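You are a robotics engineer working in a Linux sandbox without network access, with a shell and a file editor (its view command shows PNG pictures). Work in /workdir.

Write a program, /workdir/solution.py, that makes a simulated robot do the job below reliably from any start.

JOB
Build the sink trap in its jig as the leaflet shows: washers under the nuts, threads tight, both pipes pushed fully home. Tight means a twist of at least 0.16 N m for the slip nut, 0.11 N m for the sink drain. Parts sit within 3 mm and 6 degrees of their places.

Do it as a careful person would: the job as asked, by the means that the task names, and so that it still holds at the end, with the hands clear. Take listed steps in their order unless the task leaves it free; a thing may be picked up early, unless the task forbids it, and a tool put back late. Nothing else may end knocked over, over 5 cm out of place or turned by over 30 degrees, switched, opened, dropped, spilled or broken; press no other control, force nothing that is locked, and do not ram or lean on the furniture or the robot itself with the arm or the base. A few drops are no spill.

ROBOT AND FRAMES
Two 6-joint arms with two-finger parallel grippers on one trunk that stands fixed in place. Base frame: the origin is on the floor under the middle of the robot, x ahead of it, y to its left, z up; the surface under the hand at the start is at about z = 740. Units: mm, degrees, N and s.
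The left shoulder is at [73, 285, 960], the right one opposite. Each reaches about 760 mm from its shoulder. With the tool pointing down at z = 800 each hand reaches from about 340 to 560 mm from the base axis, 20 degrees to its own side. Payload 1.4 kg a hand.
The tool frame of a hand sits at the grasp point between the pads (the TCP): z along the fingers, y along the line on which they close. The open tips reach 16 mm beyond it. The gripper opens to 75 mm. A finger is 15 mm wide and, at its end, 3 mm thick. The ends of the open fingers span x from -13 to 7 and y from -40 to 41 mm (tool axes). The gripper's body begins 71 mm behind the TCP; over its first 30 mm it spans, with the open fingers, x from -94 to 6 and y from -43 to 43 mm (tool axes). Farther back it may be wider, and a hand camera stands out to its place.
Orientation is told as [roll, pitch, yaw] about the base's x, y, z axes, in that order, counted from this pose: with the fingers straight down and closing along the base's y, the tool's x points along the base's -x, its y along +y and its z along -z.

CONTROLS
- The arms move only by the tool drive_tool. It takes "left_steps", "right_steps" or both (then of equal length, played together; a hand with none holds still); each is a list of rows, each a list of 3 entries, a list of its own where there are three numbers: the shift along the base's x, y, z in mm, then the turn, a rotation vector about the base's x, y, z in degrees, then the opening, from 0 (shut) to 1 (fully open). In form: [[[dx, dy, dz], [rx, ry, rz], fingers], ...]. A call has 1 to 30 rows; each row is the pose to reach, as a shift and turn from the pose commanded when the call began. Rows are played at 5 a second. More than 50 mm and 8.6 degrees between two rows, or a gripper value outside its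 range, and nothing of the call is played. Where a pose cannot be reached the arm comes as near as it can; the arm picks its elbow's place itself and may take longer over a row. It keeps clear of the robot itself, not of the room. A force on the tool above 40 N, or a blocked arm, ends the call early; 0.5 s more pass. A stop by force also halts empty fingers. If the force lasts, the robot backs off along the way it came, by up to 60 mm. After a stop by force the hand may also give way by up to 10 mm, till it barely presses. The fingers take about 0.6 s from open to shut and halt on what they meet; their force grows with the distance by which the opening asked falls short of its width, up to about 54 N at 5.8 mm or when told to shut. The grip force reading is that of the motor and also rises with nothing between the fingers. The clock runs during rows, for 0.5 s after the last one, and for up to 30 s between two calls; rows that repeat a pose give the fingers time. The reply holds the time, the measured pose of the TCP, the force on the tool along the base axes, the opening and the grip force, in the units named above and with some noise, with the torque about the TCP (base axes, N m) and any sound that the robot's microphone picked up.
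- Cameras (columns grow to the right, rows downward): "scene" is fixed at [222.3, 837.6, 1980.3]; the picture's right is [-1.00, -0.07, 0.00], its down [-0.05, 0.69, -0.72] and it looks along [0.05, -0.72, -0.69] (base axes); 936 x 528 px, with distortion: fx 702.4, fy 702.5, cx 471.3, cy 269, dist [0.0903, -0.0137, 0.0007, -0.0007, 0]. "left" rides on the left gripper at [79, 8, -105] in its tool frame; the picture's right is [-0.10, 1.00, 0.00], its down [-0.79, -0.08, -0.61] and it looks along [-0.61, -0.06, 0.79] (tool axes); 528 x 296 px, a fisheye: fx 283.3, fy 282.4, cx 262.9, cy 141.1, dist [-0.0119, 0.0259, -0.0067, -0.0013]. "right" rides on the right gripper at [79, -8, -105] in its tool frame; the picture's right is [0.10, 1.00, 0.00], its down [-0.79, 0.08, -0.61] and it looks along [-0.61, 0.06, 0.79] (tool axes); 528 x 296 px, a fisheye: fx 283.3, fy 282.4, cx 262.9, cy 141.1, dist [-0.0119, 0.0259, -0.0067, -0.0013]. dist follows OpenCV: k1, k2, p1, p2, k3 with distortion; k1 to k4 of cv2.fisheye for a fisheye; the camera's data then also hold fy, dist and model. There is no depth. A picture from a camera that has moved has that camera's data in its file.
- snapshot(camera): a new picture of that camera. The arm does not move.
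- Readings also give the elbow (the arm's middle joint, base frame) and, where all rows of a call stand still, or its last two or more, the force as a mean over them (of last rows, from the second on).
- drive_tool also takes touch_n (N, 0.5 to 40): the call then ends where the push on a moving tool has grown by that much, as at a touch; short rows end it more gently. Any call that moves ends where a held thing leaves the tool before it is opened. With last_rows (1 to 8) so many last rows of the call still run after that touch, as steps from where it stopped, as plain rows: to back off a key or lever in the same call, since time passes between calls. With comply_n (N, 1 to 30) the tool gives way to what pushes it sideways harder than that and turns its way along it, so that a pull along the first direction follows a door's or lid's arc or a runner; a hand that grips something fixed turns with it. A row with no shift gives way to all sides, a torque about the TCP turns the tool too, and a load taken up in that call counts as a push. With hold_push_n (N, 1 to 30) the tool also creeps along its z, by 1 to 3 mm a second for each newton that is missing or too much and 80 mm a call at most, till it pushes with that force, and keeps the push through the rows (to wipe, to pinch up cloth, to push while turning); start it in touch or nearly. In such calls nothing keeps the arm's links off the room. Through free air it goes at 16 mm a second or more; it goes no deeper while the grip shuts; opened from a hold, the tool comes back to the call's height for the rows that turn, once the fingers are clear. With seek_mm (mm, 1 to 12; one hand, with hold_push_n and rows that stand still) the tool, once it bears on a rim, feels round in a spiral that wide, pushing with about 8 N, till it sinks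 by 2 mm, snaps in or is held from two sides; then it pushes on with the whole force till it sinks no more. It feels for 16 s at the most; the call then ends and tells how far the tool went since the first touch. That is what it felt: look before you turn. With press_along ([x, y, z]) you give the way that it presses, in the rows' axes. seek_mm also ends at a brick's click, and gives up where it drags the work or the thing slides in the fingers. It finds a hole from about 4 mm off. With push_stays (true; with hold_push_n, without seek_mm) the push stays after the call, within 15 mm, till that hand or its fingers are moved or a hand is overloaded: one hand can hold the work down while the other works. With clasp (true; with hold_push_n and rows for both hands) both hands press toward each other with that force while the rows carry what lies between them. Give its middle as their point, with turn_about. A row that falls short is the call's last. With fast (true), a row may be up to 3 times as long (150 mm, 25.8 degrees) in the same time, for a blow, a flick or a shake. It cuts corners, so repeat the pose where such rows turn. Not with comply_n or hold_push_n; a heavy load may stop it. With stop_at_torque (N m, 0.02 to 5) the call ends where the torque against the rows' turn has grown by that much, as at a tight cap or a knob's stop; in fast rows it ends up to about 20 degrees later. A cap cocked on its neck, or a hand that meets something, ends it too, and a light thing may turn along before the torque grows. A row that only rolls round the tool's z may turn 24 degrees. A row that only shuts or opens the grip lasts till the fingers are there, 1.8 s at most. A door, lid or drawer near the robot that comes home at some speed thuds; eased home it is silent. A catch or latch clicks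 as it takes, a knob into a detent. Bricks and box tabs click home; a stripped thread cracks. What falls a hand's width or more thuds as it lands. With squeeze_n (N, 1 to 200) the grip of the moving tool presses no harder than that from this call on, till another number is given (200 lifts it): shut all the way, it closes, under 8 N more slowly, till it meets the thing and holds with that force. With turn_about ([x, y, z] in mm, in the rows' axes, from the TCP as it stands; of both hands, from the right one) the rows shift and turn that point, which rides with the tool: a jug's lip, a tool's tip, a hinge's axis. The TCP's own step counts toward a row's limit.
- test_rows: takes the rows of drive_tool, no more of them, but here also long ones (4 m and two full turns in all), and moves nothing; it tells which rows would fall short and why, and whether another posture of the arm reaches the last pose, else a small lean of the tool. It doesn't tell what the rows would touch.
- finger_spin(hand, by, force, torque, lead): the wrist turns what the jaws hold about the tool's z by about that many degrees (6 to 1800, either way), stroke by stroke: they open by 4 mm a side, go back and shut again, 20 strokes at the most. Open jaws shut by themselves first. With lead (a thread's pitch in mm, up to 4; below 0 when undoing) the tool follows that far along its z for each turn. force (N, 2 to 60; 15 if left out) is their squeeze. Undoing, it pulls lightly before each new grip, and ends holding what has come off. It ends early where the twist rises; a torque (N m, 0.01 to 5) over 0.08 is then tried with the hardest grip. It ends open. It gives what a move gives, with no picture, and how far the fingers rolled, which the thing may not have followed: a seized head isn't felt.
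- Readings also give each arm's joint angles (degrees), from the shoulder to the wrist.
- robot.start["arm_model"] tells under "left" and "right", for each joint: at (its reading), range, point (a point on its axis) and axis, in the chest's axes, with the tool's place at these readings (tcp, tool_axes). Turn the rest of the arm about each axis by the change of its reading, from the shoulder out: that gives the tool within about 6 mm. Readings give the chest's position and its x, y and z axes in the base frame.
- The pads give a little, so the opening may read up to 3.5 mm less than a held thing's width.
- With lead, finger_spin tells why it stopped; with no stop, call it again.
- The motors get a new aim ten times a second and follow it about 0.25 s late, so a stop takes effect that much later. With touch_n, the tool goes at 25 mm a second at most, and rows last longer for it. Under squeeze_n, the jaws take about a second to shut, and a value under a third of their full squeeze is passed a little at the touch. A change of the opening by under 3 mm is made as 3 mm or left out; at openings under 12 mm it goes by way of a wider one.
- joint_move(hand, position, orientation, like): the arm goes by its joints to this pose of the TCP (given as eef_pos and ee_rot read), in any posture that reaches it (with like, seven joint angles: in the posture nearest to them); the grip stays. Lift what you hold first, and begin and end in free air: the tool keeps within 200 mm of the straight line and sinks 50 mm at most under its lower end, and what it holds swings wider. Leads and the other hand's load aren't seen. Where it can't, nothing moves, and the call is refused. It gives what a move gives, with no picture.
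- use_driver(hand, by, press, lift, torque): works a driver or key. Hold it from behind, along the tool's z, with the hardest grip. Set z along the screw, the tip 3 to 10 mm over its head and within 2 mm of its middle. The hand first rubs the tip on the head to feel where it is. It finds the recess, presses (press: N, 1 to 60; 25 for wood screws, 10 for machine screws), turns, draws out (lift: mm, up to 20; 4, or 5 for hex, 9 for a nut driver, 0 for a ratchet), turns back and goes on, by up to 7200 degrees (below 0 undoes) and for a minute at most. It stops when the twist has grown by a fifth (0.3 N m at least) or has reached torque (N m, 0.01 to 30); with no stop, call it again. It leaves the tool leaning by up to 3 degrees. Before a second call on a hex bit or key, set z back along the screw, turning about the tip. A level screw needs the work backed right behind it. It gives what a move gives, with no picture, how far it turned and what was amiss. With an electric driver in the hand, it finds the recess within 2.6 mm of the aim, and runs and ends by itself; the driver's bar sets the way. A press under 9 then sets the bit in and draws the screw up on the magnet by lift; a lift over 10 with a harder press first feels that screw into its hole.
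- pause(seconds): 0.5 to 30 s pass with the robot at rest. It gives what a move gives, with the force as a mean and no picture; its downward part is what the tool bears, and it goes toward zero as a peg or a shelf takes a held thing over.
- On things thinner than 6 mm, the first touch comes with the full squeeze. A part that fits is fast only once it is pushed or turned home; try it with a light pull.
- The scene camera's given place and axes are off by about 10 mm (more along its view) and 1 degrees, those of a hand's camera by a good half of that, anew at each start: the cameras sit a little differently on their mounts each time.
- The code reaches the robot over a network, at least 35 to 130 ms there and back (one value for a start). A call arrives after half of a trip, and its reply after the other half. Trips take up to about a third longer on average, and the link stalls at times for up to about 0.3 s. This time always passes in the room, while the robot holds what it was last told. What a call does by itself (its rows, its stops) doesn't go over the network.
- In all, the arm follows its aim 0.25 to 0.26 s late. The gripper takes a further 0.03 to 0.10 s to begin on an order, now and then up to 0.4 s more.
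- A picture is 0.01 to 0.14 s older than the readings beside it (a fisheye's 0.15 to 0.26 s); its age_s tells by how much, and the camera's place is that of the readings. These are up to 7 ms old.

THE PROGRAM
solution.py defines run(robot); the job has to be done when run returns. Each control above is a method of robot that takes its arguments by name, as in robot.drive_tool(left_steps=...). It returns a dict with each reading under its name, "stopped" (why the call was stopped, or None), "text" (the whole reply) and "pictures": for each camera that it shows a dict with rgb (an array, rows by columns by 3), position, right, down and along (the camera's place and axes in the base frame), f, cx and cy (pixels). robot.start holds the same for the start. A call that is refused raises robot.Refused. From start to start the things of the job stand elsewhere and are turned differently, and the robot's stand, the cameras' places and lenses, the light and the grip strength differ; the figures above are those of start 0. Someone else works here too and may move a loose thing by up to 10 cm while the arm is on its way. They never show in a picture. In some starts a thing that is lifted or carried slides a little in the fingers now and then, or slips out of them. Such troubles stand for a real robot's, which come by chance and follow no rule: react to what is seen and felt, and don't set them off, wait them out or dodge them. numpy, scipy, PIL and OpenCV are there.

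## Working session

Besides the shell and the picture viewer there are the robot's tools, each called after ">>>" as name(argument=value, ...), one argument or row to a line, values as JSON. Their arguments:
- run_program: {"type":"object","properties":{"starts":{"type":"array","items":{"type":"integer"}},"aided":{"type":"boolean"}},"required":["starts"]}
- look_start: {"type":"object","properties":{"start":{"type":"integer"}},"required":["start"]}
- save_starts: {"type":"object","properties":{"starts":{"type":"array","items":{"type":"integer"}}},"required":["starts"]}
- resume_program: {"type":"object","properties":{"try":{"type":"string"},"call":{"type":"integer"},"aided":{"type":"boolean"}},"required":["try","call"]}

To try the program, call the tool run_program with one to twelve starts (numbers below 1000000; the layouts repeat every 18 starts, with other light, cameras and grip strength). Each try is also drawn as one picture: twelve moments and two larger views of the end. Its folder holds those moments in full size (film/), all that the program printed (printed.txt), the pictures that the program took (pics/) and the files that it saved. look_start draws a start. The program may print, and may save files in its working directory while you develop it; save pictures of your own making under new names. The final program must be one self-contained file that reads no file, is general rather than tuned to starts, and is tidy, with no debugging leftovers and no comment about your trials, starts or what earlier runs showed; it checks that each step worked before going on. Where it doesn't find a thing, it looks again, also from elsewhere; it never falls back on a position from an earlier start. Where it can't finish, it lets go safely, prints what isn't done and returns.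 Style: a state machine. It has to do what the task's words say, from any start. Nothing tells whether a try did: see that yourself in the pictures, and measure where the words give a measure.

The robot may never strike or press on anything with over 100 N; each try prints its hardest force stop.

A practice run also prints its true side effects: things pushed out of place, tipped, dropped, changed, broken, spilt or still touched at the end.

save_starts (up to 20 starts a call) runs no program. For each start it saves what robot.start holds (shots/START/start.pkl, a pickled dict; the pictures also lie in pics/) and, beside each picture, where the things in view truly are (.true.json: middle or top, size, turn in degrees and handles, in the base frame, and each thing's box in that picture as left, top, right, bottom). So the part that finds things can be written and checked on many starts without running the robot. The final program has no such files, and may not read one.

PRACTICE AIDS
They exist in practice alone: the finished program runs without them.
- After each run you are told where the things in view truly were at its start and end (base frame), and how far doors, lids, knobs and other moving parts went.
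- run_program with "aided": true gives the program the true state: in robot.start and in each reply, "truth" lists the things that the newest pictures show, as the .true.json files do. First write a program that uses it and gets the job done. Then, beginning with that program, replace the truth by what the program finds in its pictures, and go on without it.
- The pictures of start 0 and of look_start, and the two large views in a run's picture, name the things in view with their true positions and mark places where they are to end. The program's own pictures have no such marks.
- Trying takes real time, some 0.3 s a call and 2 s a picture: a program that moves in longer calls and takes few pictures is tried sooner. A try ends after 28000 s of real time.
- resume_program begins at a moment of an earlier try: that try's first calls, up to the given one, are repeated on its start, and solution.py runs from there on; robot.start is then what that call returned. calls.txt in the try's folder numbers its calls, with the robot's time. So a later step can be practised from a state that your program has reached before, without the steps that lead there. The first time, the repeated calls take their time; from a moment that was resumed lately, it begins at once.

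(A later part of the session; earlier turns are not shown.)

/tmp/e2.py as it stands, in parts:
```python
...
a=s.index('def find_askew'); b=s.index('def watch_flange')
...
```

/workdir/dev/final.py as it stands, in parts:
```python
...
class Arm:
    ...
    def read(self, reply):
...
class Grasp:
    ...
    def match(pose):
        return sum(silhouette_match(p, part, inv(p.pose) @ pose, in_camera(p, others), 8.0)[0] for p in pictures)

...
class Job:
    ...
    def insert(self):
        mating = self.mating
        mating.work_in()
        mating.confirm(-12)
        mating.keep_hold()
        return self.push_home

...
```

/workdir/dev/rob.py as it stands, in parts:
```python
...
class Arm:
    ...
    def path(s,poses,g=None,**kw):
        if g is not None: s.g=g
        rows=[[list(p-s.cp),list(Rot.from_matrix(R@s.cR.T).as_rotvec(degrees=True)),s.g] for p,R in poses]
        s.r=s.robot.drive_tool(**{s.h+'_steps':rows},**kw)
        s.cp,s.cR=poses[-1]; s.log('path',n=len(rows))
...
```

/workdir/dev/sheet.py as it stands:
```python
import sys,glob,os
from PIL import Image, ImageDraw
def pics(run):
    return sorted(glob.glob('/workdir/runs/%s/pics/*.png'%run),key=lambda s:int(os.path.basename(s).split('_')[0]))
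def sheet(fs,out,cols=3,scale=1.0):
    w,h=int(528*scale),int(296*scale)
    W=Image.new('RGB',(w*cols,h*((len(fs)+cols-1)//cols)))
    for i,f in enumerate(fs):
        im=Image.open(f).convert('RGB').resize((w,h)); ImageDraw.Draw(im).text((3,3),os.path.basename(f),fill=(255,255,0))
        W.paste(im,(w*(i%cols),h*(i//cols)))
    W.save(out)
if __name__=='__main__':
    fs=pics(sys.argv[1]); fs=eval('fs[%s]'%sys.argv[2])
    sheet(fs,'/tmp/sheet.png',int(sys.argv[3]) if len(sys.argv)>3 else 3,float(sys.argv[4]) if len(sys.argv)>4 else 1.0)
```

```bash
cd /workdir; python - <<'E'
import sys; sys.path.insert(0,'dev')
from sheet import *
fs=[f for f in pics('079_start214') if 524<=int(os.path.basename(f).split('_')[0])<=586]
sheet(fs,'/tmp/sheet.png',4,0.72)
E
```

```text
(no output)
```

View /tmp/sheet.png

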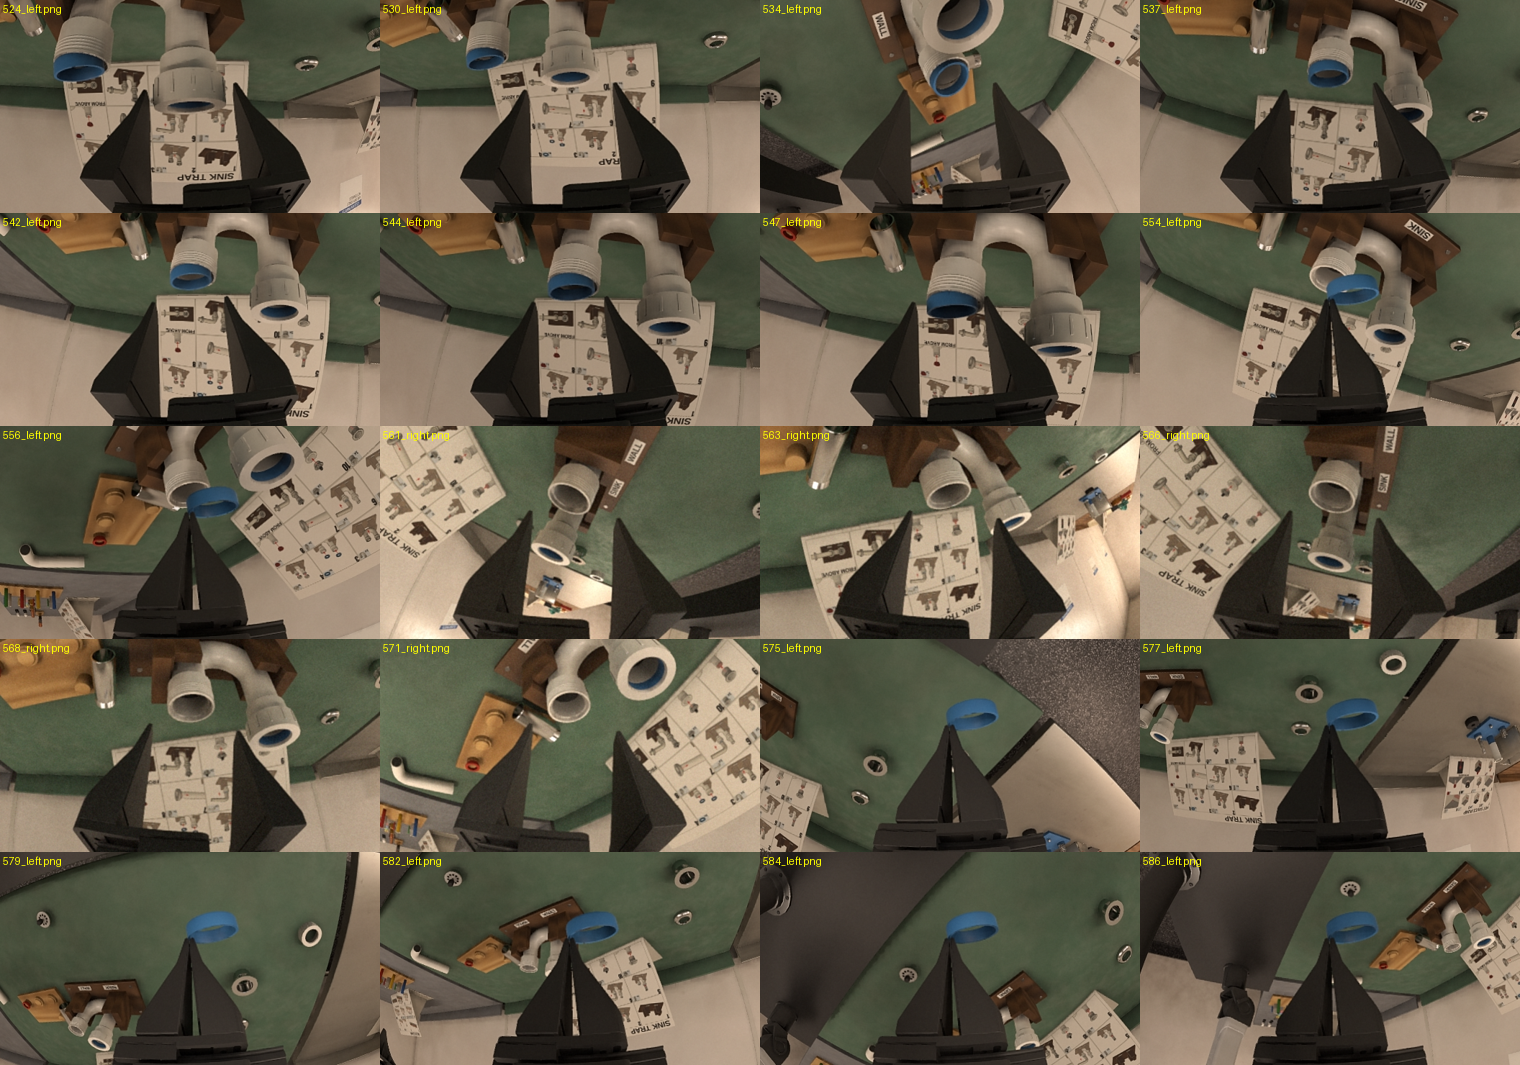

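```bash
cd /workdir; cat src/p_handle.py
```

```text
# ---------------------------------------------------------------- taking, handing over and putting down

class Lost(Trouble):
    def __str__(self):
        return 'the %s is not where it should be' % self.args[0].name


class Shifted(Trouble):
    def __str__(self):
        return 'the %s lies a little way from where it was' % self.args[0].name


def checked(stopped, doing):
    if stopped:
        raise Trouble('the hand was stopped while %s' % doing)


def find_thread(bench, part):
    """Look at the tailpiece till it is clear which end is threaded, and make that its upper end."""
    pictures, votes = [], 0.0
    for _ in range(5):
        for picture in bench.look_at(part.middle, len(pictures) + 1, pictures):
            pictures.append(picture)
            score, pose = bench.judge(part, part.pose, [picture])
            if score < 0.45:
                raise Lost(part)
            votes += thread_vote(picture, inv(picture.pose) @ pose, in_camera(picture, bench.screens(picture.arm, part)))
            note('log', 'thread', score, votes)
        if len(pictures) > 1 and abs(votes) > 1.5:
            break
    if abs(votes) < 0.8:
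        raise Trouble('the thread of the %s cannot be made out' % part.name)
    if votes < 0:
        part.pose = part.pose @ about(part.shape.middle, rot_x(180))


def stand_off(bench, move):
    """Bring a hand, opened as planned, to where it begins to reach for a part."""
    arm = move.arm
    arm.grip(move.opening)
    bench.go(arm, arm.links.joints(move.backed(move.tool)))


def reach_in(bench, part, move, planned, doubt):
    """From the stand-off, put the open fingers round the part, watching it on the way."""
    arm = move.arm
    gauge = Gauge(bench, arm, part, doubt)
    aim = Aim(PAD, UP, across=1.6 * part.leeway, along=part.leeway, tilt=2.0, spin=2.0)

    def goal():
        return likeness(part, part.pose, planned) @ move.grip

    way = UP if move.from_above else move.tool[:3, 2]
    on_the_way = Aim(PAD, way, across=max(0.2 * (move.opening - move.width), 1.6), along=4.0, tilt=3.0)
    checked(arm.glide(move.backed(goal())), 'reaching for the ' + part.name)
    for back in (22.0, 8.0):
        checked(arm.glide(move.backed(goal(), back)), 'reaching for the ' + part.name)
        arm.settle(move.backed(goal(), back), on_the_way)
        if gauge.look()[part] < 0.35:
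            raise Lost(part)
    arm.settle(goal(), aim)
    gauge.look()
    if norm(difference(arm.tool(), goal())[3:]) > 9:
        raise Trouble('the %s has tipped' % part.name)
    left = arm.settle(goal(), aim)
    note('reached', arm, left, difference(arm.tool(), goal()))
    if left > 4:
        raise Trouble('the fingers did not get round the ' + part.name)


def close_on(part, move):
    """Shut the fingers on the part and note how it lies in them. A hard pinch at arm's length would shoot it away."""
    arm = move.arm
    hold = inv(arm.tool()) @ part.pose
    arm.grip(0.0, min(part.squeeze, 7.5) if move.is_strained() and part.is_round else part.squeeze)
    note('closed', arm, move.width)
    if not max(move.width - 7, 1.5) < arm.opening < move.width + 4:
        raise Trouble('the fingers did not close on the ' + part.name)
    slip = as_nudge(likeness(part, hold, inv(move.grip)) @ move.grip) * [1, 0, 1, 0, 1, 0]
    arm.held, arm.hold, arm.width = part, nudge(slip) @ inv(move.grip), move.width


def is_empty(arm):
    return arm.opening < max(arm.width - 9, 1.5)


def sees_hold(bench, arm):
    """Whether the part is still in the hand; if it has slid there, this finds out how."""
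    hold, best = arm.hold, (0.4, arm.hold)
    for doubt in () if is_empty(arm) else (GRIPPED, SLID, SLID, 2 * SLID):
        arm.hold = hold
        support = Gauge(bench, arm, in_hand=doubt).look()[arm.held]
        if support > best[0] + 0.05:
            best = support, arm.hold
        if support > 0.66:
            break
    support, arm.hold = best
    return support > 0.45


def check_hold(bench, arm):
    if not sees_hold(bench, arm):
        raise Trouble('the %s has slipped' % arm.held.name)


def let_go(arm, opening):
    """Open the hand and draw it back."""
    part = arm.held
    arm.grip(opening)
    arm.held = None
    checked(arm.glide(drawn_back(arm.tool())), 'leaving the ' + part.name)


def come_to(bench, part, move):
    """Bring the fingers to a loose part, making sure on the way of where it lies."""
    arm, planned = move.arm, part.pose
    bench.park(arm.other)
    stand_off(bench, move)
    picture = bench.look(arm)
    score, pose = bench.judge(part, part.pose, [picture])
    note('spotted', part, score, pose, picture)
    if score > 0.45:
        part.pose = pose
    elif score < 0.15 or part.colour != CHROME or Gauge(bench, arm, part, LOOSE).look()[part] < 0.62:
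        raise Lost(part)
    if norm(part.middle - apply(planned, part.shape.middle)) > 18:
        raise Shifted(part)
    reach_in(bench, part, move, planned, LOOSE)


def pick(bench, part, move):
    come_to(bench, part, move)
    close_on(part, move)
    checked(move.arm.glide(shift(LIFT * UP) @ move.arm.tool()), 'lifting the ' + part.name)
    check_hold(bench, move.arm)


def drag(bench, part, move):
    arm = move.arm
    come_to(bench, part, move)
    checked(arm.glide(shift(move.way) @ arm.tool(), pace=5), 'drawing the ' + part.name)
    part.pose = shift(0.9 * move.way) @ part.pose
    checked(arm.glide(shift(LIFT * UP - 0.1 * move.way) @ arm.tool()), 'leaving the ' + part.name)
    score, pose = bench.judge(part, part.pose, [bench.look(arm)])
    note('log', 'dragged', score, (pose - part.pose)[:3, 3])
    if score < 0.45:
        raise Lost(part)
    part.pose = bench.grounded(part, pose)


def hand_over(bench, part, move):
    taker, giver = move.arm, move.arm.other
    bench.park(taker)
    bench.go(giver, giver.links.joints(move.tool))
    check_hold(bench, giver)
    part.pose = planned = giver.tool() @ giver.hold
    stand_off(bench, move._replace(tool=planned @ move.grip))
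    Gauge(bench, taker, part, HANDED).look()
    reach_in(bench, part, move, planned, HANDED)
    close_on(part, move)
    let_go(giver, min(giver.width + 20, FULL_OPENING))
    check_hold(bench, taker)
    bench.park(giver)


def put(bench, part, move):
    arm, rest = move.arm, move.tool @ inv(move.grip)
    bench.park(arm.other)
    bench.go(arm, arm.links.joints(shift(LIFT * UP) @ move.tool))
    check_hold(bench, arm)
    goal = likeness(part, rest, arm.tool() @ arm.hold) @ inv(arm.hold)
    checked(arm.glide(shift(4 * UP) @ goal), 'putting down the ' + part.name)
    arm.settle(shift(4 * UP) @ goal, Aim(PAD, across=3))
    checked(arm.glide(shift(-1.5 * UP) @ goal, pace=4), 'putting down the ' + part.name)
    part.pose = rest
    let_go(arm, move.opening)


def retreat(bench, arm):
    """Get a hand out of a tight spot: upward if it holds something, else opened and backward."""
    if arm.held is None and arm.fingers == 0 and arm.opening > 3:
        arm.grip(arm.opening + 13)
    if gaps(arm_balls(arm, arm.joints(), tool_balls(arm)), bench.obstacles(arm) + [CLUTTER] * (arm.held is None)) < 15:
        goals = [shift(way * UP) @ arm.tool() if arm.held else drawn_back(arm.tool(), way) for way in (40.0, 25.0, 10.0)]
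        for goal in [goal for goal in goals if joint_margin(arm.links.joints(goal)) > 0][:1]:
            arm.glide(goal)


def set_down(bench, arm):
    """Lay what the hand holds on a free spot of the table, however it lies in the fingers."""
    part, balls, options = arm.held, tool_balls(arm, min(arm.opening + 16, FULL_OPENING)), []
    for spot in bench.free_spots(part, True):
        turns = outward(heading(spot - arm.links.base), bench.chance.uniform(-10, 50, 200), bench.chance.uniform(-115, 115, 200))
        low = np.min(moved_balls(turns, balls) @ [0, 0, 1, -1.0], -1)
        middles = apply(turns, [apply(arm.hold, part.shape.middle)])[:, 0]
        tools = shift(np.column_stack([spot[:2] - middles[:, :2], TABLE_Z + 8 - low])) @ turns
        costs = middles[:, 2] - low + sum(0.1 * posture_cost(arm.links.joints(shift(up * UP) @ tools)) for up in (0, 60))
        costs[gaps(arm_balls(arm, arm.links.joints(tools), balls), bench.obstacles(arm, as_parked=True)) < 7] = np.inf
        options.append((costs.min(), tools[np.argmin(costs)]))
    cost, tool = min(options, key=lambda option: option[0], default=(np.inf, None))
    if np.isinf(cost):
        raise Trouble('there is nowhere to put the %s down' % part.name)
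    bench.park(arm.other)
    bench.go(arm, arm.links.joints(shift(60 * UP) @ tool))
    arm.glide(tool, pace=6)
    part.lose(apply(arm.tool() @ arm.hold, part.shape.middle))
    let_go(arm, arm.opening + 16)
```

```bash
cd /workdir; cat src/n_route.py; sed -n 120,268p src/f_arm.py
```

```text
# ---------------------------------------------------------------- how a part gets from where it is to where it goes

BACK_OFF, LIFT = 45.0, 30.0


class Move(collections.namedtuple('Move', 'kind arm tool grip width opening from_above way', defaults=(None,) * 6)):
    def is_strained(self):
        """Whether it is a pick with the arm all but stretched out."""
        return self.kind == 'pick' and self.arm.links.joints(self.tool)[2] < STRETCHED

    def backed(self, tool, distance=BACK_OFF):
        """The pose of the empty hand on its way to or from the part."""
        return shift(np.multiply.outer(distance, UP)) @ tool if self.from_above else drawn_back(tool, distance)


def posture_cost(q, least=5.0):
    """How awkward joint angles are; infinite within `least` degrees of a limit."""
    margin = joint_margin(q)
    cost = (2 * np.maximum(15 - margin, 0) + 0.6 * np.maximum(80 - q[..., 2], 0) + 1.2 * np.maximum(62 - q[..., 2], 0)
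            + 4 * np.maximum(44 - q[..., 2], 0) + 0.2 * np.abs(q[..., 4] - 90) + 0.04 * np.abs(q[..., 5]))
    return np.where(margin > least, cost, np.inf)


def drawn_back(tool, distance=BACK_OFF):
    return tool @ shift(np.multiply.outer(distance, -UP))


class Route:
    """Plans the picks, hand-overs and rests on the table that bring one part home, or out of the way.

    slack is by how many mm and degrees it may fall short of the usual clearances; at its utmost, picks may be strained.
    """
    PICK, PASS, PUT, DOUBT = 30.0, 110.0, 70.0, 12.0
    SLACKS = (0.0, 2.5, 4.4, 4.5)

    def __init__(self, bench, part, aside=False, ignoring=(), supposing=(), slack=0.0):
        self.bench, self.part, self.aside, self.slack = bench, part, aside, slack
        self.things = bench.things(part, *ignoring) + [TRUNK, *supposing]
        self.grips, self.widths, self.costs = part.grips, part.widths, part.grip_costs
        self.holder = bench.holder(part)
        if self.holder:
            self.grips = np.concatenate([self.grips, [inv(self.holder.hold)]])
            self.widths, self.costs = np.append(self.widths, self.holder.width), np.append(self.costs, 0.0)
        self.rests = self.resting_places() + [part.pose]
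        self.goal = part.goal()
        self.homing = {arm: self.homing_costs(arm) for arm in bench.arms}

    def plan(self):
        start = (self.holder, len(self.grips) - 1) if self.holder else (None, -1)
        return cheapest_route(start, self.moves, lambda state: state == 'home' or (self.aside and state[0] is None and state[1] >= 0))

    def resting_places(self):
        part, places = self.part, []
        for spot in self.bench.free_spots(part, self.aside):
            for tilt in part.tilts[:1] if part.is_round else part.tilts:
                yaws = range(0, 360, 45) if tilt % 180 else [0]
                places += [shift(spot) @ rot_z(yaw) @ part.resting(tilt) for yaw in yaws]
        return places

    def is_held(self, arm, g):
        """Whether this is the grip that the arm has now, which is judged more mildly."""
        return self.holder is arm and g == len(self.grips) - 1

    # -- what is in reach

    def reach_costs(self, arm, pose, away, g=slice(None), turned=IDENTITY):
        """Costs, by grip and spin, of holding the part at a pose, moving it by `away` and drawing the hand back."""
        tools = pose @ self.part.spins @ self.grips[g][..., None, :, :]
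        least = 2.0 if self.is_held(arm, g) else 5.0 - self.slack
        cost = posture_cost(arm.links.joints(tools), least)
        usable = np.isfinite(cost)
        further = [shift(away) @ tools[usable], drawn_back(tools[usable])]
        if turned is not IDENTITY:
            further.append(pose @ turned @ inv(pose) @ tools[usable])
        cost[usable] = (cost[usable] + sum(posture_cost(arm.links.joints(T), least) for T in further)) / (1 + len(further))
        return tools, cost

    def homing_cost(self, arm, g=slice(None)):
        """As reach_costs, for the part's place; grips are dearer the less the camera sees of the joint."""
        part = self.part
        tools, cost = self.reach_costs(arm, self.goal, -part.run * self.goal[:3, :3] @ part.way, g, part.turned)
        seen = apply(inv(self.grips[g] @ arm.seat), [part.in_sight])[..., 0, :]
        off = np.degrees(np.arctan2(np.abs(seen[..., :2]), seen[..., 2:]))
        unseen = 3 * np.maximum(off - [30, 20], 0) + 25 * np.maximum(off - [45, 28.5], 0)
        aslant = np.degrees(np.arccos(np.clip(np.abs(self.grips[g][..., :3, 2] @ part.way), 0, 1)))
        return tools, cost + (unseen.sum(-1) + 0.4 * np.maximum(aslant - 25, 0) + self.costs[g])[..., None]

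    def homing_costs(self, arm):
        costs = self.homing_cost(arm)[1].min(1)
        if self.holder is arm:
            costs[-1] = self.homing_cost(arm, len(costs) - 1)[1].min()
        return costs + (np.inf if self.aside else 0.0)

    def estimate(self, arm):
        """For each grip, a guess of the cost still to come."""
        best = min(costs.min() for costs in self.homing.values())
        return np.full(len(self.grips), self.PUT) if self.aside else np.minimum(self.homing[arm], best + self.PASS + 25)

    # -- what has room

    def room_for(self, move, pose, away, least):
        """Test a grip on the part at a pose. Returns a cost and the move with the best way to come or go, or None."""
        arm, tool, width = move.arm, move.tool, move.width
        things = self.things + self.bench.parked_arm(arm.other)
        carried = arm.links.joints(shift(np.outer([0, 0.3, 0.6, 1], away)) @ tool)
        if gaps(arm_balls(arm, carried, hand_balls(arm.side, width + 3)), things).min() < least:
            return None
        resting, lifted = gaps(arm_balls(arm, carried[[0, -1]], load_balls(self.part, inv(tool) @ pose)), things)
        if lifted < (min(1.0, resting + 5) - self.slack if move.kind == 'pick' else 1.0):
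            return None
        things, options = things + [Thing('itself', self.part.shape, pose=pose)], []
        for from_above in (False, True)[:2 if move.kind == 'pick' else 1]:
            empty = arm.links.joints(move._replace(from_above=from_above).backed(tool, np.linspace(0, BACK_OFF, 7)))
            for play in (22, 14, 8) if joint_margin(empty).min() > 1 else ():
                opening = min(width + play, FULL_OPENING)
                balls = arm_balls(arm, empty, hand_balls(arm.side, opening))
                gap = gaps(balls, things)
                bulk = gaps(balls[:, balls[0, :, 3] > 7], things).min() if gap.min() > least and gap[-1] > 8 else -np.inf
                if bulk > 4 - 2 * self.slack:
                    cost = 4 * max(5 - gap.min(), 0) + 3 * max(12 - bulk, 0) + 0.5 * (22 - play) + 15 * from_above
                    options.append((cost, move._replace(opening=opening, from_above=from_above)))
            if any(cost < 25 for cost, _ in options):
                break
        return min(options, key=lambda option: option[0], default=None)

    def test(self, kind, arm, g, pose):
        away = LIFT * UP if kind != 'place' else -self.part.run * pose[:3, :3] @ self.part.way
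        tools, costs = self.homing_cost(arm, g) if kind == 'place' else self.reach_costs(arm, pose, away, g)
        least_cost, costs = costs.min(), costs + self.bench.distaste(arm, arm.links.joints(tools))
        results, least = [], -2.5 if self.is_held(arm, g) else 0.7 - self.slack
        for s in np.argsort(costs)[:18:1 if self.part.is_round and kind == 'pick' else 3]:
            move = Move(kind, arm, tools[s], inv(pose) @ tools[s] if kind == 'pick' else self.grips[g], self.widths[g])
            allowed = np.isfinite(costs[s]) and (self.slack == self.SLACKS[-1] or not move.is_strained())
            room = self.room_for(move, pose, away, least) if allowed else None
            if room:
                results.append((costs[s] - least_cost + room[0] - self.DOUBT, room[1]))
                if room[0] < 15 or len(results) > 3:
                    break
        return min(results, key=lambda result: result[0], default=None)

    def test_pass(self, giver, g, h):
        """Find where the giver, with grip g, can hold out the part for the other hand to take with grip h."""
        taker, options = giver.other, []
        openings = [min(self.widths[k] + 20, FULL_OPENING) for k in (g, h)]
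        for spin in self.part.spins[::3]:
            across = inv(self.grips[g]) @ spin @ self.grips[h]
            backs = np.linspace(0, BACK_OFF, 4)
            apart = min(ball_gap(moved_balls(drawn_back(across, backs), hand_balls(taker.side, openings[1])),
                                 hand_balls(giver.side, self.widths[g])),
                        ball_gap(moved_balls(drawn_back(IDENTITY, backs), hand_balls(giver.side, openings[0])),
                                 moved_balls(across, hand_balls(taker.side, self.widths[h]))))
            if apart > 5:
                tools, costs = self.bench.meeting_places(giver)
                costs = costs + posture_cost(taker.links.joints(tools @ across), 8) + 3 * max(14 - apart, 0)
                options += [(costs[i], tools[i], across, spin) for i in np.argsort(costs)[:10] if np.isfinite(costs[i])]
        for cost, tool, across, spin in sorted(options, key=lambda option: option[0])[:14]:
            giving, taking = giver.links.joints(drawn_back(tool, backs)), taker.links.joints(drawn_back(tool @ across, backs))
            if min(joint_margin(giving).min(), joint_margin(taking).min()) < 5:
                continue
            load = load_balls(self.part, inv(self.grips[g]))
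            first, second = arm_balls(giver, giving, hand_balls(giver.side, 75)), arm_balls(taker, taking, hand_balls(taker.side, 75))
            bulky = first[0, :, 3] > 20
            if (min(gaps(balls, self.things).min() for balls in (first, second, moved_balls(tool, load))) > 30
                    and min(ball_gap(first[:, bulky], second[0]), ball_gap(second[:, bulky], first[0])) > 20):
                return cost - 25 - self.DOUBT, Move('pass', taker, tool, spin @ self.grips[h], self.widths[h], openings[1])
        return None

    def moves(self, state):
        arm, k = state
        if arm is None:
            for arm in self.bench.arms:
                costs, rest = self.reach_costs(arm, self.rests[k], LIFT * UP)[1].min(1) + self.costs, self.estimate(arm)
                for g in np.flatnonzero(np.isfinite(costs[:len(self.part.grips)])):
                    yield self.PICK + costs[g] + self.DOUBT, rest[g], (arm, g), functools.partial(self.test, 'pick', arm, g, self.rests[k])
            return
        if np.isfinite(self.homing[arm][k]):
            yield self.homing[arm][k] + self.DOUBT, 0.0, 'home', functools.partial(self.test, 'place', arm, k, self.goal)
        if (self.part.passable or self.slack > 4) and not self.aside:
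            rest = self.estimate(arm.other)[:len(self.part.grips)]
            for h in np.argsort(rest + self.bench.chance.uniform(0, 30, len(rest)))[:150]:
                if np.isinf(self.homing[arm.other][h]) or self.can_place(arm.other, h):
                    yield self.PASS + 25 + self.costs[h] + self.DOUBT, rest[h], (arm.other, h), functools.partial(self.test_pass, arm, k, h)
        rest = 0.0 if self.aside else self.PICK + min(self.estimate(arm).min(), self.estimate(arm.other).min()) + 25
        costs = self.reach_costs(arm, np.array(self.rests[:-1])[:, None], LIFT * UP, k)[1].min(1) if len(self.rests) > 1 else []
        for r in np.flatnonzero(np.isfinite(costs)):
            yield self.PUT + costs[r] + self.DOUBT, rest, (None, r), functools.partial(self.test, 'put', arm, k, self.rests[r])

    @functools.lru_cache(maxsize=None)
    def can_place(self, arm, g):
        return self.test('place', arm, g, self.goal) is not None


def find_route(bench, part, aside=False, ignoring=()):
    routes = (Route(bench, part, aside, ignoring, slack=slack).plan() for slack in Route.SLACKS)
    return next(filter(None, routes), None)


def drag_ways(bench, part, length=70.0):
    """The clear ways over the table that bring a part nearer to a free spot, with how much nearer."""
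    ways, spots = apply(rot_z(np.arange(0.0, 360.0, 15.0)), [(length, 0, 0)])[:, 0], bench.free_spots(part, True)
    if not spots:
        return []
    gains = cdist([part.middle], spots).min() - cdist(part.middle + ways, spots).min(1)
    swept = shift(np.multiply.outer(np.linspace(0, 1, 8), ways) + 4 * UP) @ part.pose
    room = gaps_to_each(load_balls(part, swept), bench.things(part))[1:]
    clear = np.all(room > np.minimum(room[:, :1] - 0.5, 8), (0, 1))
    return [(way, gain) for way, gain in zip(ways[clear], gains[clear]) if gain > 0.3 * length]


def find_drag(bench, part, count=60000):
    """A move that sets the shut fingertips into a flat ring which cannot well be picked up, and draws it away; or None."""
    height = 2 * part.shape.middle[2]
    if part.shape not in (NUT, FLANGE, WASHER, GASKET) or abs(part.pose[2, 2]) < 0.95 or part.middle[2] > TABLE_Z + height:
        return None
    ways, chance, options = drag_ways(bench, part), bench.chance, []
    for arm in bench.arms:
        things, balls = bench.obstacles(arm, part, as_parked=True), hand_balls(arm.side, 0.0)
        tilts, tips = chance.uniform(0, 62, count), chance.uniform([-6, -6, -8], [6, 6, -4.5], (count, 3))
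        turns = outward(heading(part.middle - arm.links.base) + chance.uniform(-60, 60, count), tilts, chance.uniform(-120, 120, count))
        tools = shift(part.middle + height / 2 * UP + tips) @ turns @ shift(-np.array(FINGERTIP))
        Q = arm.links.joints(tools)
        costs = posture_cost(Q) + 0.5 * tilts + bench.distaste(arm, Q)
        usable = np.flatnonzero(np.isfinite(costs))[:6000]
        tools, costs = tools[usable], costs[usable]
        coming = shift(np.outer((0, 5, 10, 20), UP))[:, None] @ tools
        free = gaps(moved_balls(coming, balls), [Thing('itself', part.shape, pose=part.pose)]).min(0)
        room = gaps(moved_balls(tools, balls), things)
        costs += np.where((free > 1.5) & (room > 1.5), 5 * np.maximum(4 - free, 0) + 4 * np.maximum(8 - room, 0), np.inf)
        for k in np.argsort(costs)[:min(25, np.isfinite(costs).sum())]:
            for way, gain in ways:
                steps = np.vstack([np.outer((0, 0.3, 0.6, 1), way), np.outer((0.3, 0.6, 1), BACK_OFF * UP), [way + LIFT * UP]])
                Q = arm.links.joints(shift(steps) @ tools[k])
                if joint_margin(Q).min() > 3 and gaps(arm_balls(arm, Q, balls), things).min() > 1.0:
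                    options.append((costs[k] - gain, Move('drag', arm, tools[k], inv(part.pose) @ tools[k], 0.0, 0.0, True, way)))
    return min(options, key=lambda option: option[0], default=(None, None))[1]


def will_be_barred(bench, part):
    """Whether the trap, as it will stand when the part's turn comes, would keep both hands from it."""
    earlier = bench.parts[:bench.parts.index(part)]
    trap = [Thing(other.name, other.shape, pose=shift(beside) @ other.goal()) for other in earlier
            for beside in np.outer((-8, 8), bench.jig.pose[:3, 0] + bench.jig.pose[:3, 1])]
    return bool(earlier) and not Route(bench, part, True, earlier, trap).plan()

    def eased(self, a, b):
        """The way from a to b, begun and ended gently, so that the arm does not swing."""
        count = self.row_count(a, b)
        speeds = np.sin(np.linspace(0, np.pi, int(1.15 * count + 2.2 * np.sqrt(count)) + 4)[1:-1]) ** 1.5
        speeds = np.minimum(speeds, 0.8 if count > 8 else 1.0)
        return list(a + np.outer(np.cumsum(speeds) / speeds.sum(), b - a))

    def play(self, commands, rest=1, **options):
        """Run through joint commands. Returns why the robot stopped early, or None."""
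        rows = self.rows_to(list(commands) + [commands[-1]] * rest)
        while rows:
            batch, rows = rows[:30], rows[30:]
            origin = self.links.tool(self.command)
            steps = [difference(origin, T) for T in self.links.tool(np.array(batch))]
            steps = [[step[:3].tolist(), step[3:].tolist(), self.fingers] for step in steps]
            reply = self.call('drive_tool', squeeze_n=self.squeeze, **{self.name + '_steps': steps}, **options)
            self.command = batch[-1]
            stopped = reply['stopped'] or next((key for key in reply if 'out of reach' in key), None)
            if stopped:
                self.lose_step()
                return stopped
        return None

    def jump(self, q):
        """Go by the robot's own joint move, after which the command is known exactly."""
        T = self.links.tool(q)
        angles = Rotation.from_matrix((T @ TOOL_DOWN)[:3, :3]).as_euler('xyz', degrees=True)
        reply = self.call('joint_move', hand=self.name, position=T[:3, 3].tolist(), orientation=angles.tolist(),
                          like=np.insert(q, 2, 0.0).tolist())
        if not reply['stopped']:
            self.command, self.in_step, self.way = np.array(q, float), True, np.zeros(6)

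    def follow(self, path, rest=1, load=None, **options):
        """Take the joints along a path, leading each one by its lag, and by load(q) if that is given."""
        commands, here, command, way = [], self.q, self.command, self.way
        for q in path:
            moving = np.abs(q - here) > 0.15
            way, here = np.where(moving, np.sign(q - here), way), np.where(moving, q, here)
            lead = self.balance(q) + way * self.band(q)
            command = np.where(moving, q + lead, command) if load is None else here + lead + load(q)
            commands.append(command)
        self.way = way
        return self.play(commands, rest, **options)

    def joints_for(self, poses, point):
        """True joint angles for poses of the tool that are near the present one."""
        offset = self.joints() - self.readings_for(self.joints())
        path = [self.links.nearest(T, point, JOINT_LOW + offset + 0.5, JOINT_HIGH + offset - 0.5) for T in poses]
        if any(q is None for q in path):
            raise Trouble('the %s arm cannot reach that far' % self.name)

    def glide(self, goal, pace=10.0, point=(0, 0, 0), force=None, **options):
        """Take a point of the tool in a straight line to where it is at the pose `goal`, by `pace` mm a row at most."""
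        def load(q):
            return self.load_for(apply(self.links.tool(q), point), force, q=q)

        start, goal = self.tool() @ shift(point), goal @ shift(point)
        way = difference(start, goal)
        count = int(1.5 * max(norm(way[:3]), 2 * norm(way[3:])) / pace) + 2
        poses = np.array([displaced(start, way * share) for share in (1 - np.cos(np.linspace(0, np.pi, count + 1)[1:])) / 2])
        path = self.joints_for(poses @ inv(shift(point)), point) - self.joints() + self.readings_for(self.joints())
        return self.follow(path, load=None if force is None else load, **options)

    def least_pull(self, way):
        """The short pull, in these directions, that only just stirs the joints."""
        return way * (1.4 * self.band(self.q) + self.PULL + self.more_tap[(way > 0).astype(int), range(6)])

    def shake(self, goals, point, forces):
        """Draw the tool toward poses while tapping all joints to and fro, so that none sticks and the hand yields like a spring.

        There is one round of taps for each pose, with a force that the tool is to exert at a point.
        """
        path = self.joints_for(goals, apply(inv(self.tool()), point))
        path += np.linspace(self.joints() - path[0], 0, len(path) + 1)[1:]
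        levels = [self.readings_for(q) + self.balance(q) + self.load_for(point, force) for q, force in zip(path, forces)]
        self.way = np.zeros(6)
        return self.play([level + self.least_pull(way) for level in levels for way in self.SHAKE] + levels[-1:], rest=0)

    def tap(self, change, load=0.0, free=True):
        """Move joints a little by a short pull, after which none is left on the verge of slipping."""
        before, way, size = self.joints(), np.sign(change), np.abs(change)
        side, level = (way > 0).astype(int), self.readings_for(before) + self.balance(self.q) + load
        stopped = self.play([level + self.least_pull(way) + change + 0.4 * way * (1 - np.exp(-size / 0.7)), level + change], rest=0)
        moved = way * (self.joints() - before)
        lesson = np.where(moved < 0.06, 0.1 + 0.4 * np.minimum(size, 0.6), 0.35 * np.clip(size - moved, -0.8, 0.5))
        self.more_tap[side, range(6)] = np.clip(self.more_tap[side, range(6)] + free * np.abs(way) * lesson, -1.2, 1.5)
        self.way = np.zeros(6)
        note('tap', self, change, self.joints() - before)
        return stopped

    def best_change(self, miss, point, weights):
        """The joint changes expected to leave the least weighted miss, given that a joint that moves also jerks."""
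        A, b = weights @ self.links.jacobian(self.joints(), point), weights @ miss
        B, noise = A * JOINT_SETS[:, None], np.sum(A * A, 0)
        changes = np.linalg.solve(B.swapaxes(1, 2) @ B + np.diag(0.02 + 0.02 * noise), (b @ B)[..., None])[..., 0] * JOINT_SETS
        left = np.sum((changes @ A.T - b) ** 2, 1) + (0.6 * self.JERK ** 2 * JOINT_SETS + 0.05 * changes ** 2) @ noise
        return changes[np.argmin(left)]

    def settle(self, goal, aim, tries=8):
        """Bring the tool to a pose as closely as the aim asks. Returns the weighted miss that is left."""
        for attempt in range(tries + 1):
            miss, point = aim.miss(self.tool(), goal)
            left = norm(aim.weights @ miss)
            if left < 1.0 or attempt == tries:
                break
            change = self.best_change(miss, point, aim.weights)
            if not change.any():
                break
            far = attempt < 3 and left > 3 and np.abs(self.links.joints(goal) - self.joints()).max() > 4.5
            if self.glide(goal, pace=4, point=aim.point) if far else self.tap(change):
                raise Trouble('the %s hand ran into something' % self.name)
        return left

    def pressing(self, point, force, torque=(0, 0, 0)):
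        """The command with which the tool, where it stands, exerts a force at a point, and a torque."""
        load = self.load_for(point, force, torque)
        return self.q + self.balance(self.q) + load + 0.7 * np.clip(load / 0.5, -1, 1) * self.band(self.q)

    def can_keep(self, command):
        """Whether the robot lets the arm stay this far behind its command."""
        lead = difference(self.links.tool(self.q), self.links.tool(command))
        return norm(lead[:3]) < 135 and norm(lead[3:]) < 27

    def relax(self, rows=2):
        """Stop pressing."""
        self.way = np.zeros(6)
        return self.play(np.linspace(self.command, self.readings_for(self.joints()) + self.balance(self.q), rows + 1)[1:], rest=0)

    def grip(self, opening=0.0, squeeze=200.0):
        self.fingers, self.squeeze = float(np.clip(opening / FULL_OPENING, 0, 1)), squeeze
        return self.play([self.command], rest=2)


class Aim:
    """How exactly a point of the tool is to be placed: across and along an axis, in tilt and in spin about the axis."""

    def __init__(self, point=(0, 0, 0), axis=UP, across=1.0, along=1.0, tilt=1.5, spin=3.0):
        self.point = np.array(point, float)
        on = np.outer(unit(axis), unit(axis))
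        self.weights = np.zeros((6, 6))
        self.weights[:3, :3] = on / along + (np.eye(3) - on) / across
        self.weights[3:, 3:] = on / spin + (np.eye(3) - on) / tilt

    def miss(self, tool, goal):
        here = tool @ shift(self.point)
        return difference(here, goal @ shift(self.point)), here[:3, 3]
```

```bash
cd /workdir; python - <<'E'
import glob,re,collections,numpy as np
rows=[]
for f in sorted(glob.glob('runs/07[37]_*/log.txt')):
    sol=f[5:8]; L=open(f).read().split('\n'); pend=None; cnt=collections.Counter(); on=False; forces=[]
    for l in L:
        if 'STATE inspect' in l: on=True
        if not on: continue
        m=re.match(r'\d+ lean \[(.*)\]',l)
        if m:
            v=np.array(m.group(1).split(),float); k=int(np.argmax(abs(v)*(1,.75))); pend=(k,v,cnt[k,v[k]>0]); cnt[k,v[k]>0]+=1; forces=[]
        m=re.match(r'\d+ shove (\S+) (\S+)',l)
        if m: forces.append((float(m.group(1)),float(m.group(2))))
        m=re.match(r'\d+ EXAMINED trap bend .* bend \[(.*)\]',l)
        if m and pend:
            d=np.array(m.group(1).split(),float); a=np.array([-d[4]-.25,d[3]]); k,v,c=pend; pend=None
            rows.append((k,int(v[k]>0),sol,f[14:17],v[k],c,a[k],a[1-k]-v[1-k],forces[-1] if forces else None,len(forces)))
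for r in sorted(rows): print('k%d s%d %s %s before %+.2f n%d after %+.2f other %+.2f last %s taps %d'%r)
E
```

```text
k0 s0 073 170 before -4.01 n0 after +0.15 other +0.36 last (0.25, 0.0) taps 8
k0 s0 073 170 before -0.75 n1 after -0.65 other +0.03 last (-0.13, 0.0) taps 5
k0 s0 073 171 before -4.45 n0 after -0.05 other +0.13 last (0.3, 0.75) taps 12
k0 s0 073 171 before -0.99 n1 after +0.65 other +0.28 last (-0.26, 0.5) taps 7
k0 s0 073 173 before -4.36 n0 after -0.25 other -0.43 last (0.5, 0.25) taps 10
k0 s0 073 173 before -0.85 n1 after +0.05 other +0.71 last (-0.17, 0.0) taps 4
k0 s0 073 175 before -3.84 n0 after +0.25 other +0.15 last (0.43, 0.75) taps 11
k0 s0 073 176 before -1.44 n0 after -0.55 other -0.02 last (0.46, 1.0) taps 11
k0 s0 073 177 before -4.37 n0 after +0.65 other -0.06 last (0.27, 0.5) taps 12
k0 s0 073 179 before -4.47 n0 after -0.65 other +0.30 last (0.03, 1.0) taps 10
k0 s0 073 179 before -1.05 n2 after -0.45 other +0.11 last (0.32, 0.5) taps 8
k0 s0 073 179 before -0.73 n1 after -0.45 other +0.85 last (0.17, 0.25) taps 6
k0 s0 077 181 before -2.37 n0 after -0.45 other +0.60 last (-0.8, 0.75) taps 10
k0 s0 077 181 before -1.16 n1 after +0.75 other -0.07 last (-0.07, 1.5) taps 13
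k0 s0 077 182 before -2.12 n0 after +0.25 other +0.05 last (0.39, 0.5) taps 7
k0 s0 077 182 before -0.68 n1 after +0.45 other +0.11 last (0.37, 0.0) taps 6
k0 s0 077 185 before -2.06 n0 after +0.55 other -0.16 last (-0.21, 0.0) taps 5
k0 s0 077 185 before -0.77 n1 after +1.05 other +0.59 last (-0.07, 0.25) taps 6
k0 s0 077 186 before -3.34 n0 after -0.45 other +0.46 last (0.3, 0.0) taps 6
k0 s0 077 186 before -0.89 n1 after +0.75 other -0.54 last (-0.64, 0.5) taps 8
k0 s0 077 187 before -3.16 n0 after +0.05 other +0.13 last (0.06, 0.0) taps 5
k0 s0 077 187 before -2.10 n2 after -0.05 other +0.31 last (0.38, 0.5) taps 8
k0 s0 077 187 before -0.76 n1 after -0.65 other +0.91 last (-0.13, 0.0) taps 3
k0 s0 077 188 before -3.54 n0 after +0.85 other +0.25 last (-0.02, 0.75) taps 10
k0 s0 077 189 before -4.31 n0 after -0.05 other -0.09 last (0.37, 0.5) taps 10
k0 s0 077 189 before -0.77 n1 after +0.05 other -0.19 last (0.08, 0.25) taps 6
k0 s0 077 191 before -0.89 n0 after +0.45 other +0.28 last (0.43, 0.0) taps 3
k0 s1 073 164 before +4.06 n0 after -0.15 other -0.10 last (-1.31, 0.75) taps 11
k0 s1 073 167 before +4.04 n0 after -0.15 other -0.17 last (-0.53, 1.0) taps 10
k0 s1 073 172 before +3.44 n0 after +0.25 other +0.00 last (-0.47, 0.25) taps 8
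k0 s1 073 177 before +0.69 n0 after +0.35 other +0.85 last (-0.04, 0.0) taps 4
k0 s1 073 178 before +3.63 n0 after -0.55 other +0.18 last (0.22, 1.0) taps 11
k0 s1 077 181 before +3.91 n0 after -2.35 other -1.26 last (-1.65, 0.25) taps 7
k0 s1 077 183 before +3.64 n0 after -0.35 other +0.27 last (-0.84, 0.5) taps 9
k0 s1 077 184 before +1.79 n0 after +0.15 other -0.49 last (-0.4, 0.75) taps 9
k0 s1 077 185 before +1.05 n0 after +0.25 other -0.05 last (0.5, 0.0) taps 6
k1 s0 077 181 before -1.48 n0 after +0.20 other +0.05 last (0.43, 0.25) taps 5
k1 s0 077 185 before -0.92 n0 after -0.70 other -0.41 last (-0.3, 0.0) taps 5
k1 s0 077 186 before -1.47 n0 after -0.20 other -0.18 last (0.16, 0.0) taps 8
k1 s1 073 164 before +0.95 n1 after +0.50 other +0.23 last (0.5, 0.0) taps 5
k1 s1 073 164 before +1.63 n0 after +0.40 other -0.11 last (0.2, 0.0) taps 5
k1 s1 073 167 before +0.94 n0 after -0.40 other -0.36 last (0.01, 0.0) taps 5
k1 s1 073 170 before +1.85 n0 after -0.40 other -0.87 last (-0.26, 0.0) taps 8
k1 s1 073 171 before +1.31 n0 after +1.20 other -0.24 last (0.18, 0.0) taps 5
k1 s1 073 171 before +1.51 n1 after -0.10 other -0.16 last (0.16, 0.0) taps 7
k1 s1 073 172 before +1.67 n0 after -0.30 other -0.12 last (0.03, 0.5) taps 8
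k1 s1 073 173 before +1.24 n0 after -0.00 other -0.59 last (-0.29, 0.0) taps 5
k1 s1 073 175 before +1.83 n0 after +0.20 other -0.08 last (-0.07, 0.0) taps 4
k1 s1 073 177 before +1.08 n1 after +0.50 other -0.21 last (-0.02, 0.0) taps 5
k1 s1 073 177 before +1.16 n2 after +0.30 other -0.02 last (-0.05, 0.5) taps 8
k1 s1 073 177 before +1.94 n0 after +0.30 other +0.03 last (-0.08, 0.0) taps 6
k1 s1 073 178 before +1.90 n0 after +0.00 other -0.03 last (0.3, 0.0) taps 7
k1 s1 073 179 before +1.41 n1 after -0.60 other -0.29 last (-0.34, 0.5) taps 8
k1 s1 073 179 before +1.55 n0 after +0.00 other -0.11 last (0.23, 0.0) taps 5
k1 s1 077 181 before +0.96 n0 after -1.40 other -0.74 last (-2.47, 0.0) taps 3
k1 s1 077 182 before +1.71 n0 after -0.60 other -0.88 last (-0.36, 0.5) taps 7
k1 s1 077 183 before +1.47 n0 after +0.00 other -0.21 last (-0.11, 0.0) taps 6
k1 s1 077 184 before +1.50 n0 after +0.00 other +0.07 last (-0.34, 0.0) taps 4
k1 s1 077 185 before +1.74 n0 after -0.90 other -0.83 last (-1.13, 0.0) taps 4
k1 s1 077 186 before +1.62 n0 after -0.40 other -0.38 last (-0.01, 0.25) taps 7
k1 s1 077 187 before +1.47 n0 after -0.10 other -0.79 last (-0.48, 0.0) taps 4
k1 s1 077 188 before +1.72 n0 after +0.10 other -0.31 last (0.15, 0.25) taps 7
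k1 s1 077 189 before +1.72 n0 after -0.10 other -0.69 last (-0.27, 0.0) taps 4
k1 s1 077 191 before +1.16 n1 after +0.40 other -0.52 last (-0.22, 0.0) taps 3
k1 s1 077 191 before +1.32 n0 after +0.10 other +0.32 last (-0.02, 0.0) taps 5
```

```bash
cd /workdir/dev; cat t_mock.py | head -70; cat ed.py; grep -n "ROCKING\|righting\|\.views\|shoves" ../src/*.py
```

```text
"""dry run against an ideal robot without pictures, to catch slips of the pen"""
from plan0 import *
import inspect as ins, core
class Ideal:
    class Refused(Exception): pass
    def __init__(s):
        s.start=Mock.start; s.t=0; s.strokes=0
    def attach(s,job): s.job=job; s.q={a.name:a.q.copy() for a in job.bench.arms}; s.w={'left':75,'right':75}; s.k={a.name:a.links for a in job.bench.arms}; s.true={n:q.copy() for n,q in s.q.items()}
    def reply(s):
        r=dict(stopped=None,time=s.t); names=[f.function for f in ins.stack(0)]
        for n,q in s.true.items():
            T=s.k[n].tool(q); r[n+'_eef_pos']=T[:3,3]; r[n+'_ee_rot']=Rotation.from_matrix((T@TOOL_DOWN)[:3,:3]).as_euler('xyz',degrees=True)
            r[n+'_joint angles']=np.insert(q,2,0); r[n+'_gripper_width']=s.w[n]; r[n+'_contact_force']=[0,0,0]; r[n+'_grip_force']=0
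            r[n+'_torque']=[0,0,.4*('turn' in names and s.strokes>2)]
        if 'push' in names: r['heard']='snap'
        if 'turn' in names and 'grip' in names: s.strokes+=.5
        if 'let_go' in names: s.strokes=0
        return r
    def joint_move(s,hand,position,orientation,like): s.q[hand]=np.delete(like,2); s.true[hand]=s.q[hand].copy(); return s.reply()
    def drive_tool(s,squeeze_n=None,**k):
        (key,rows),=k.items(); n=key[:-6]; assert len(rows)<=30; T0=s.k[n].tool(s.q[n]); prev=np.zeros(6); arm=next(a for a in s.job.bench.arms if a.name==n)
        fr={f.function:f.frame for f in ins.stack(0)}
        for d,r,f in rows:
            x=np.array(d+r); assert norm(x[:3]-prev[:3])<50 and norm(difference(displaced(T0,prev),displaced(T0,x))[3:])<8.6; prev=x
            s.q[n]=s.k[n].joints(displaced(T0,x)); s.t+=.2; c=s.q[n]-arm.balance(s.q[n]); b=arm.band(c)
            if 'push' not in fr and 'shake' not in fr: s.true[n]=np.clip(s.true[n],c-b,c+b)
        if 'shake' in fr: s.true[n]=arm.readings_for(arm.links.joints(fr['shake'].f_locals['goals'][-1]))
        if f>0: s.w[n]=75*f
        elif 'close_on' in fr: s.w[n]=fr['close_on'].f_locals['move'].width-1
        elif 'take_hold' in fr: s.w[n]=fr['take_hold'].f_locals['self'].width-1
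        s.t+=.5
        return s.reply()
def look(g,touched=False):
    g.support={t:.9 for t in g.watched()}; g.in_view={t:100 for t in g.support}; p=g.target
    if isinstance(p,Part) and p.fitted and 'let_go' in [f.function for f in ins.stack(0)]+['let_go']*(p.how!=SCREWED_ON and p.how!=PUSHED_IN): p.local=likeness(p,p.place,p.local)
    return g.support
Gauge.look=look; Bench.look=lambda s,a:None; Bench.judge=lambda s,t,g,*a,**k:(.9,g); Job.look_for_thread=lambda s:(setattr(s,'thread_known',True),s.plan)[1]
core.watch_flange=lambda b,f:(setattr(f,"local",f.place),True)[1]
NOTES['spotted']=lambda *a:None; NOTES['state']=lambda j,s:log('STATE',s.__name__,j.part.name if j.part else '')
for s in sys.argv[1:]:
    job=load(s); robot=Ideal(); robot.attach(job); R[0]=Proxy(robot); open('log.txt','w')
    for a in job.bench.arms: a.robot=R[0]
    t=time.time(); job.run(job.foresee); print(s,'sim %.0f cpu %.0f'%(robot.t,time.time()-t),R[0].n); os.system('grep TROUBLE log.txt')
    bend=job.bench.parts[0]
    for lean in ((1.5,-3,0),(1.5,.2,0)):
        bend.local=bend.place@about(bend.pivot,turn(np.array(lean,float))); r=job.bench.righting(); job.stand_upright(); print(r,'->',job.bench.righting())
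    os.system('grep shove log.txt | tail -12')
def sub(f,*pairs):
    p='/workdir/src/'+f if '/' not in f else f; s=open(p).read()
    for a,b in zip(pairs[::2],pairs[1::2]):
        assert s.count(a)==1,(f,s.count(a),a[:70])
        s=s.replace(a,b)
    open(p,'w').write(s)
../src/k_parts.py:11:ROCKING = ((-0.55, 0.1), (-0.25, 0.25))  # degrees lost when the trap has been tipped along or across the jig, backward or forward
../src/m_bench.py:91:    def righting(self):
../src/q_mate.py:413:            righting = np.cross(UP, self.bench.jig.pose[:3, :2] @ self.bench.righting())
../src/q_mate.py:414:            note('log', 'roll', righting @ self.bench.jig.pose[:3, :2])
../src/q_mate.py:415:            if norm(righting if self.part.is_round else righting @ self.bench.jig.pose[:3, 1]) < 0.6:
../src/q_mate.py:417:            goal = about(apply(bend.pose, bend.pivot), turn(righting)) @ arm.tool()
../src/q_mate.py:440:            checked(arm.tap(arm.best_change(miss, point, aim.weights), arm.load_for(point, force * way), free=False), 'righting the trap')
../src/r_job.py:13:        self.troubles, self.shoves, self.in_the_way = collections.Counter(), collections.Counter(), []
../src/r_job.py:298:        return np.abs(self.bench.righting()) * (1.0, 0.75)
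../src/r_job.py:303:        lean, way = bench.righting()[k], bench.jig.pose[:3, k]
../src/r_job.py:304:        note('log', 'lean', bench.righting())
../src/r_job.py:307:        grasp.shove((lean + ROCKING[k][int(lean > 0)] + 0.25 * np.sign(lean) * self.shoves[k, lean > 0]) * way)
../src/r_job.py:308:        self.shoves[k, lean > 0] += 1
```

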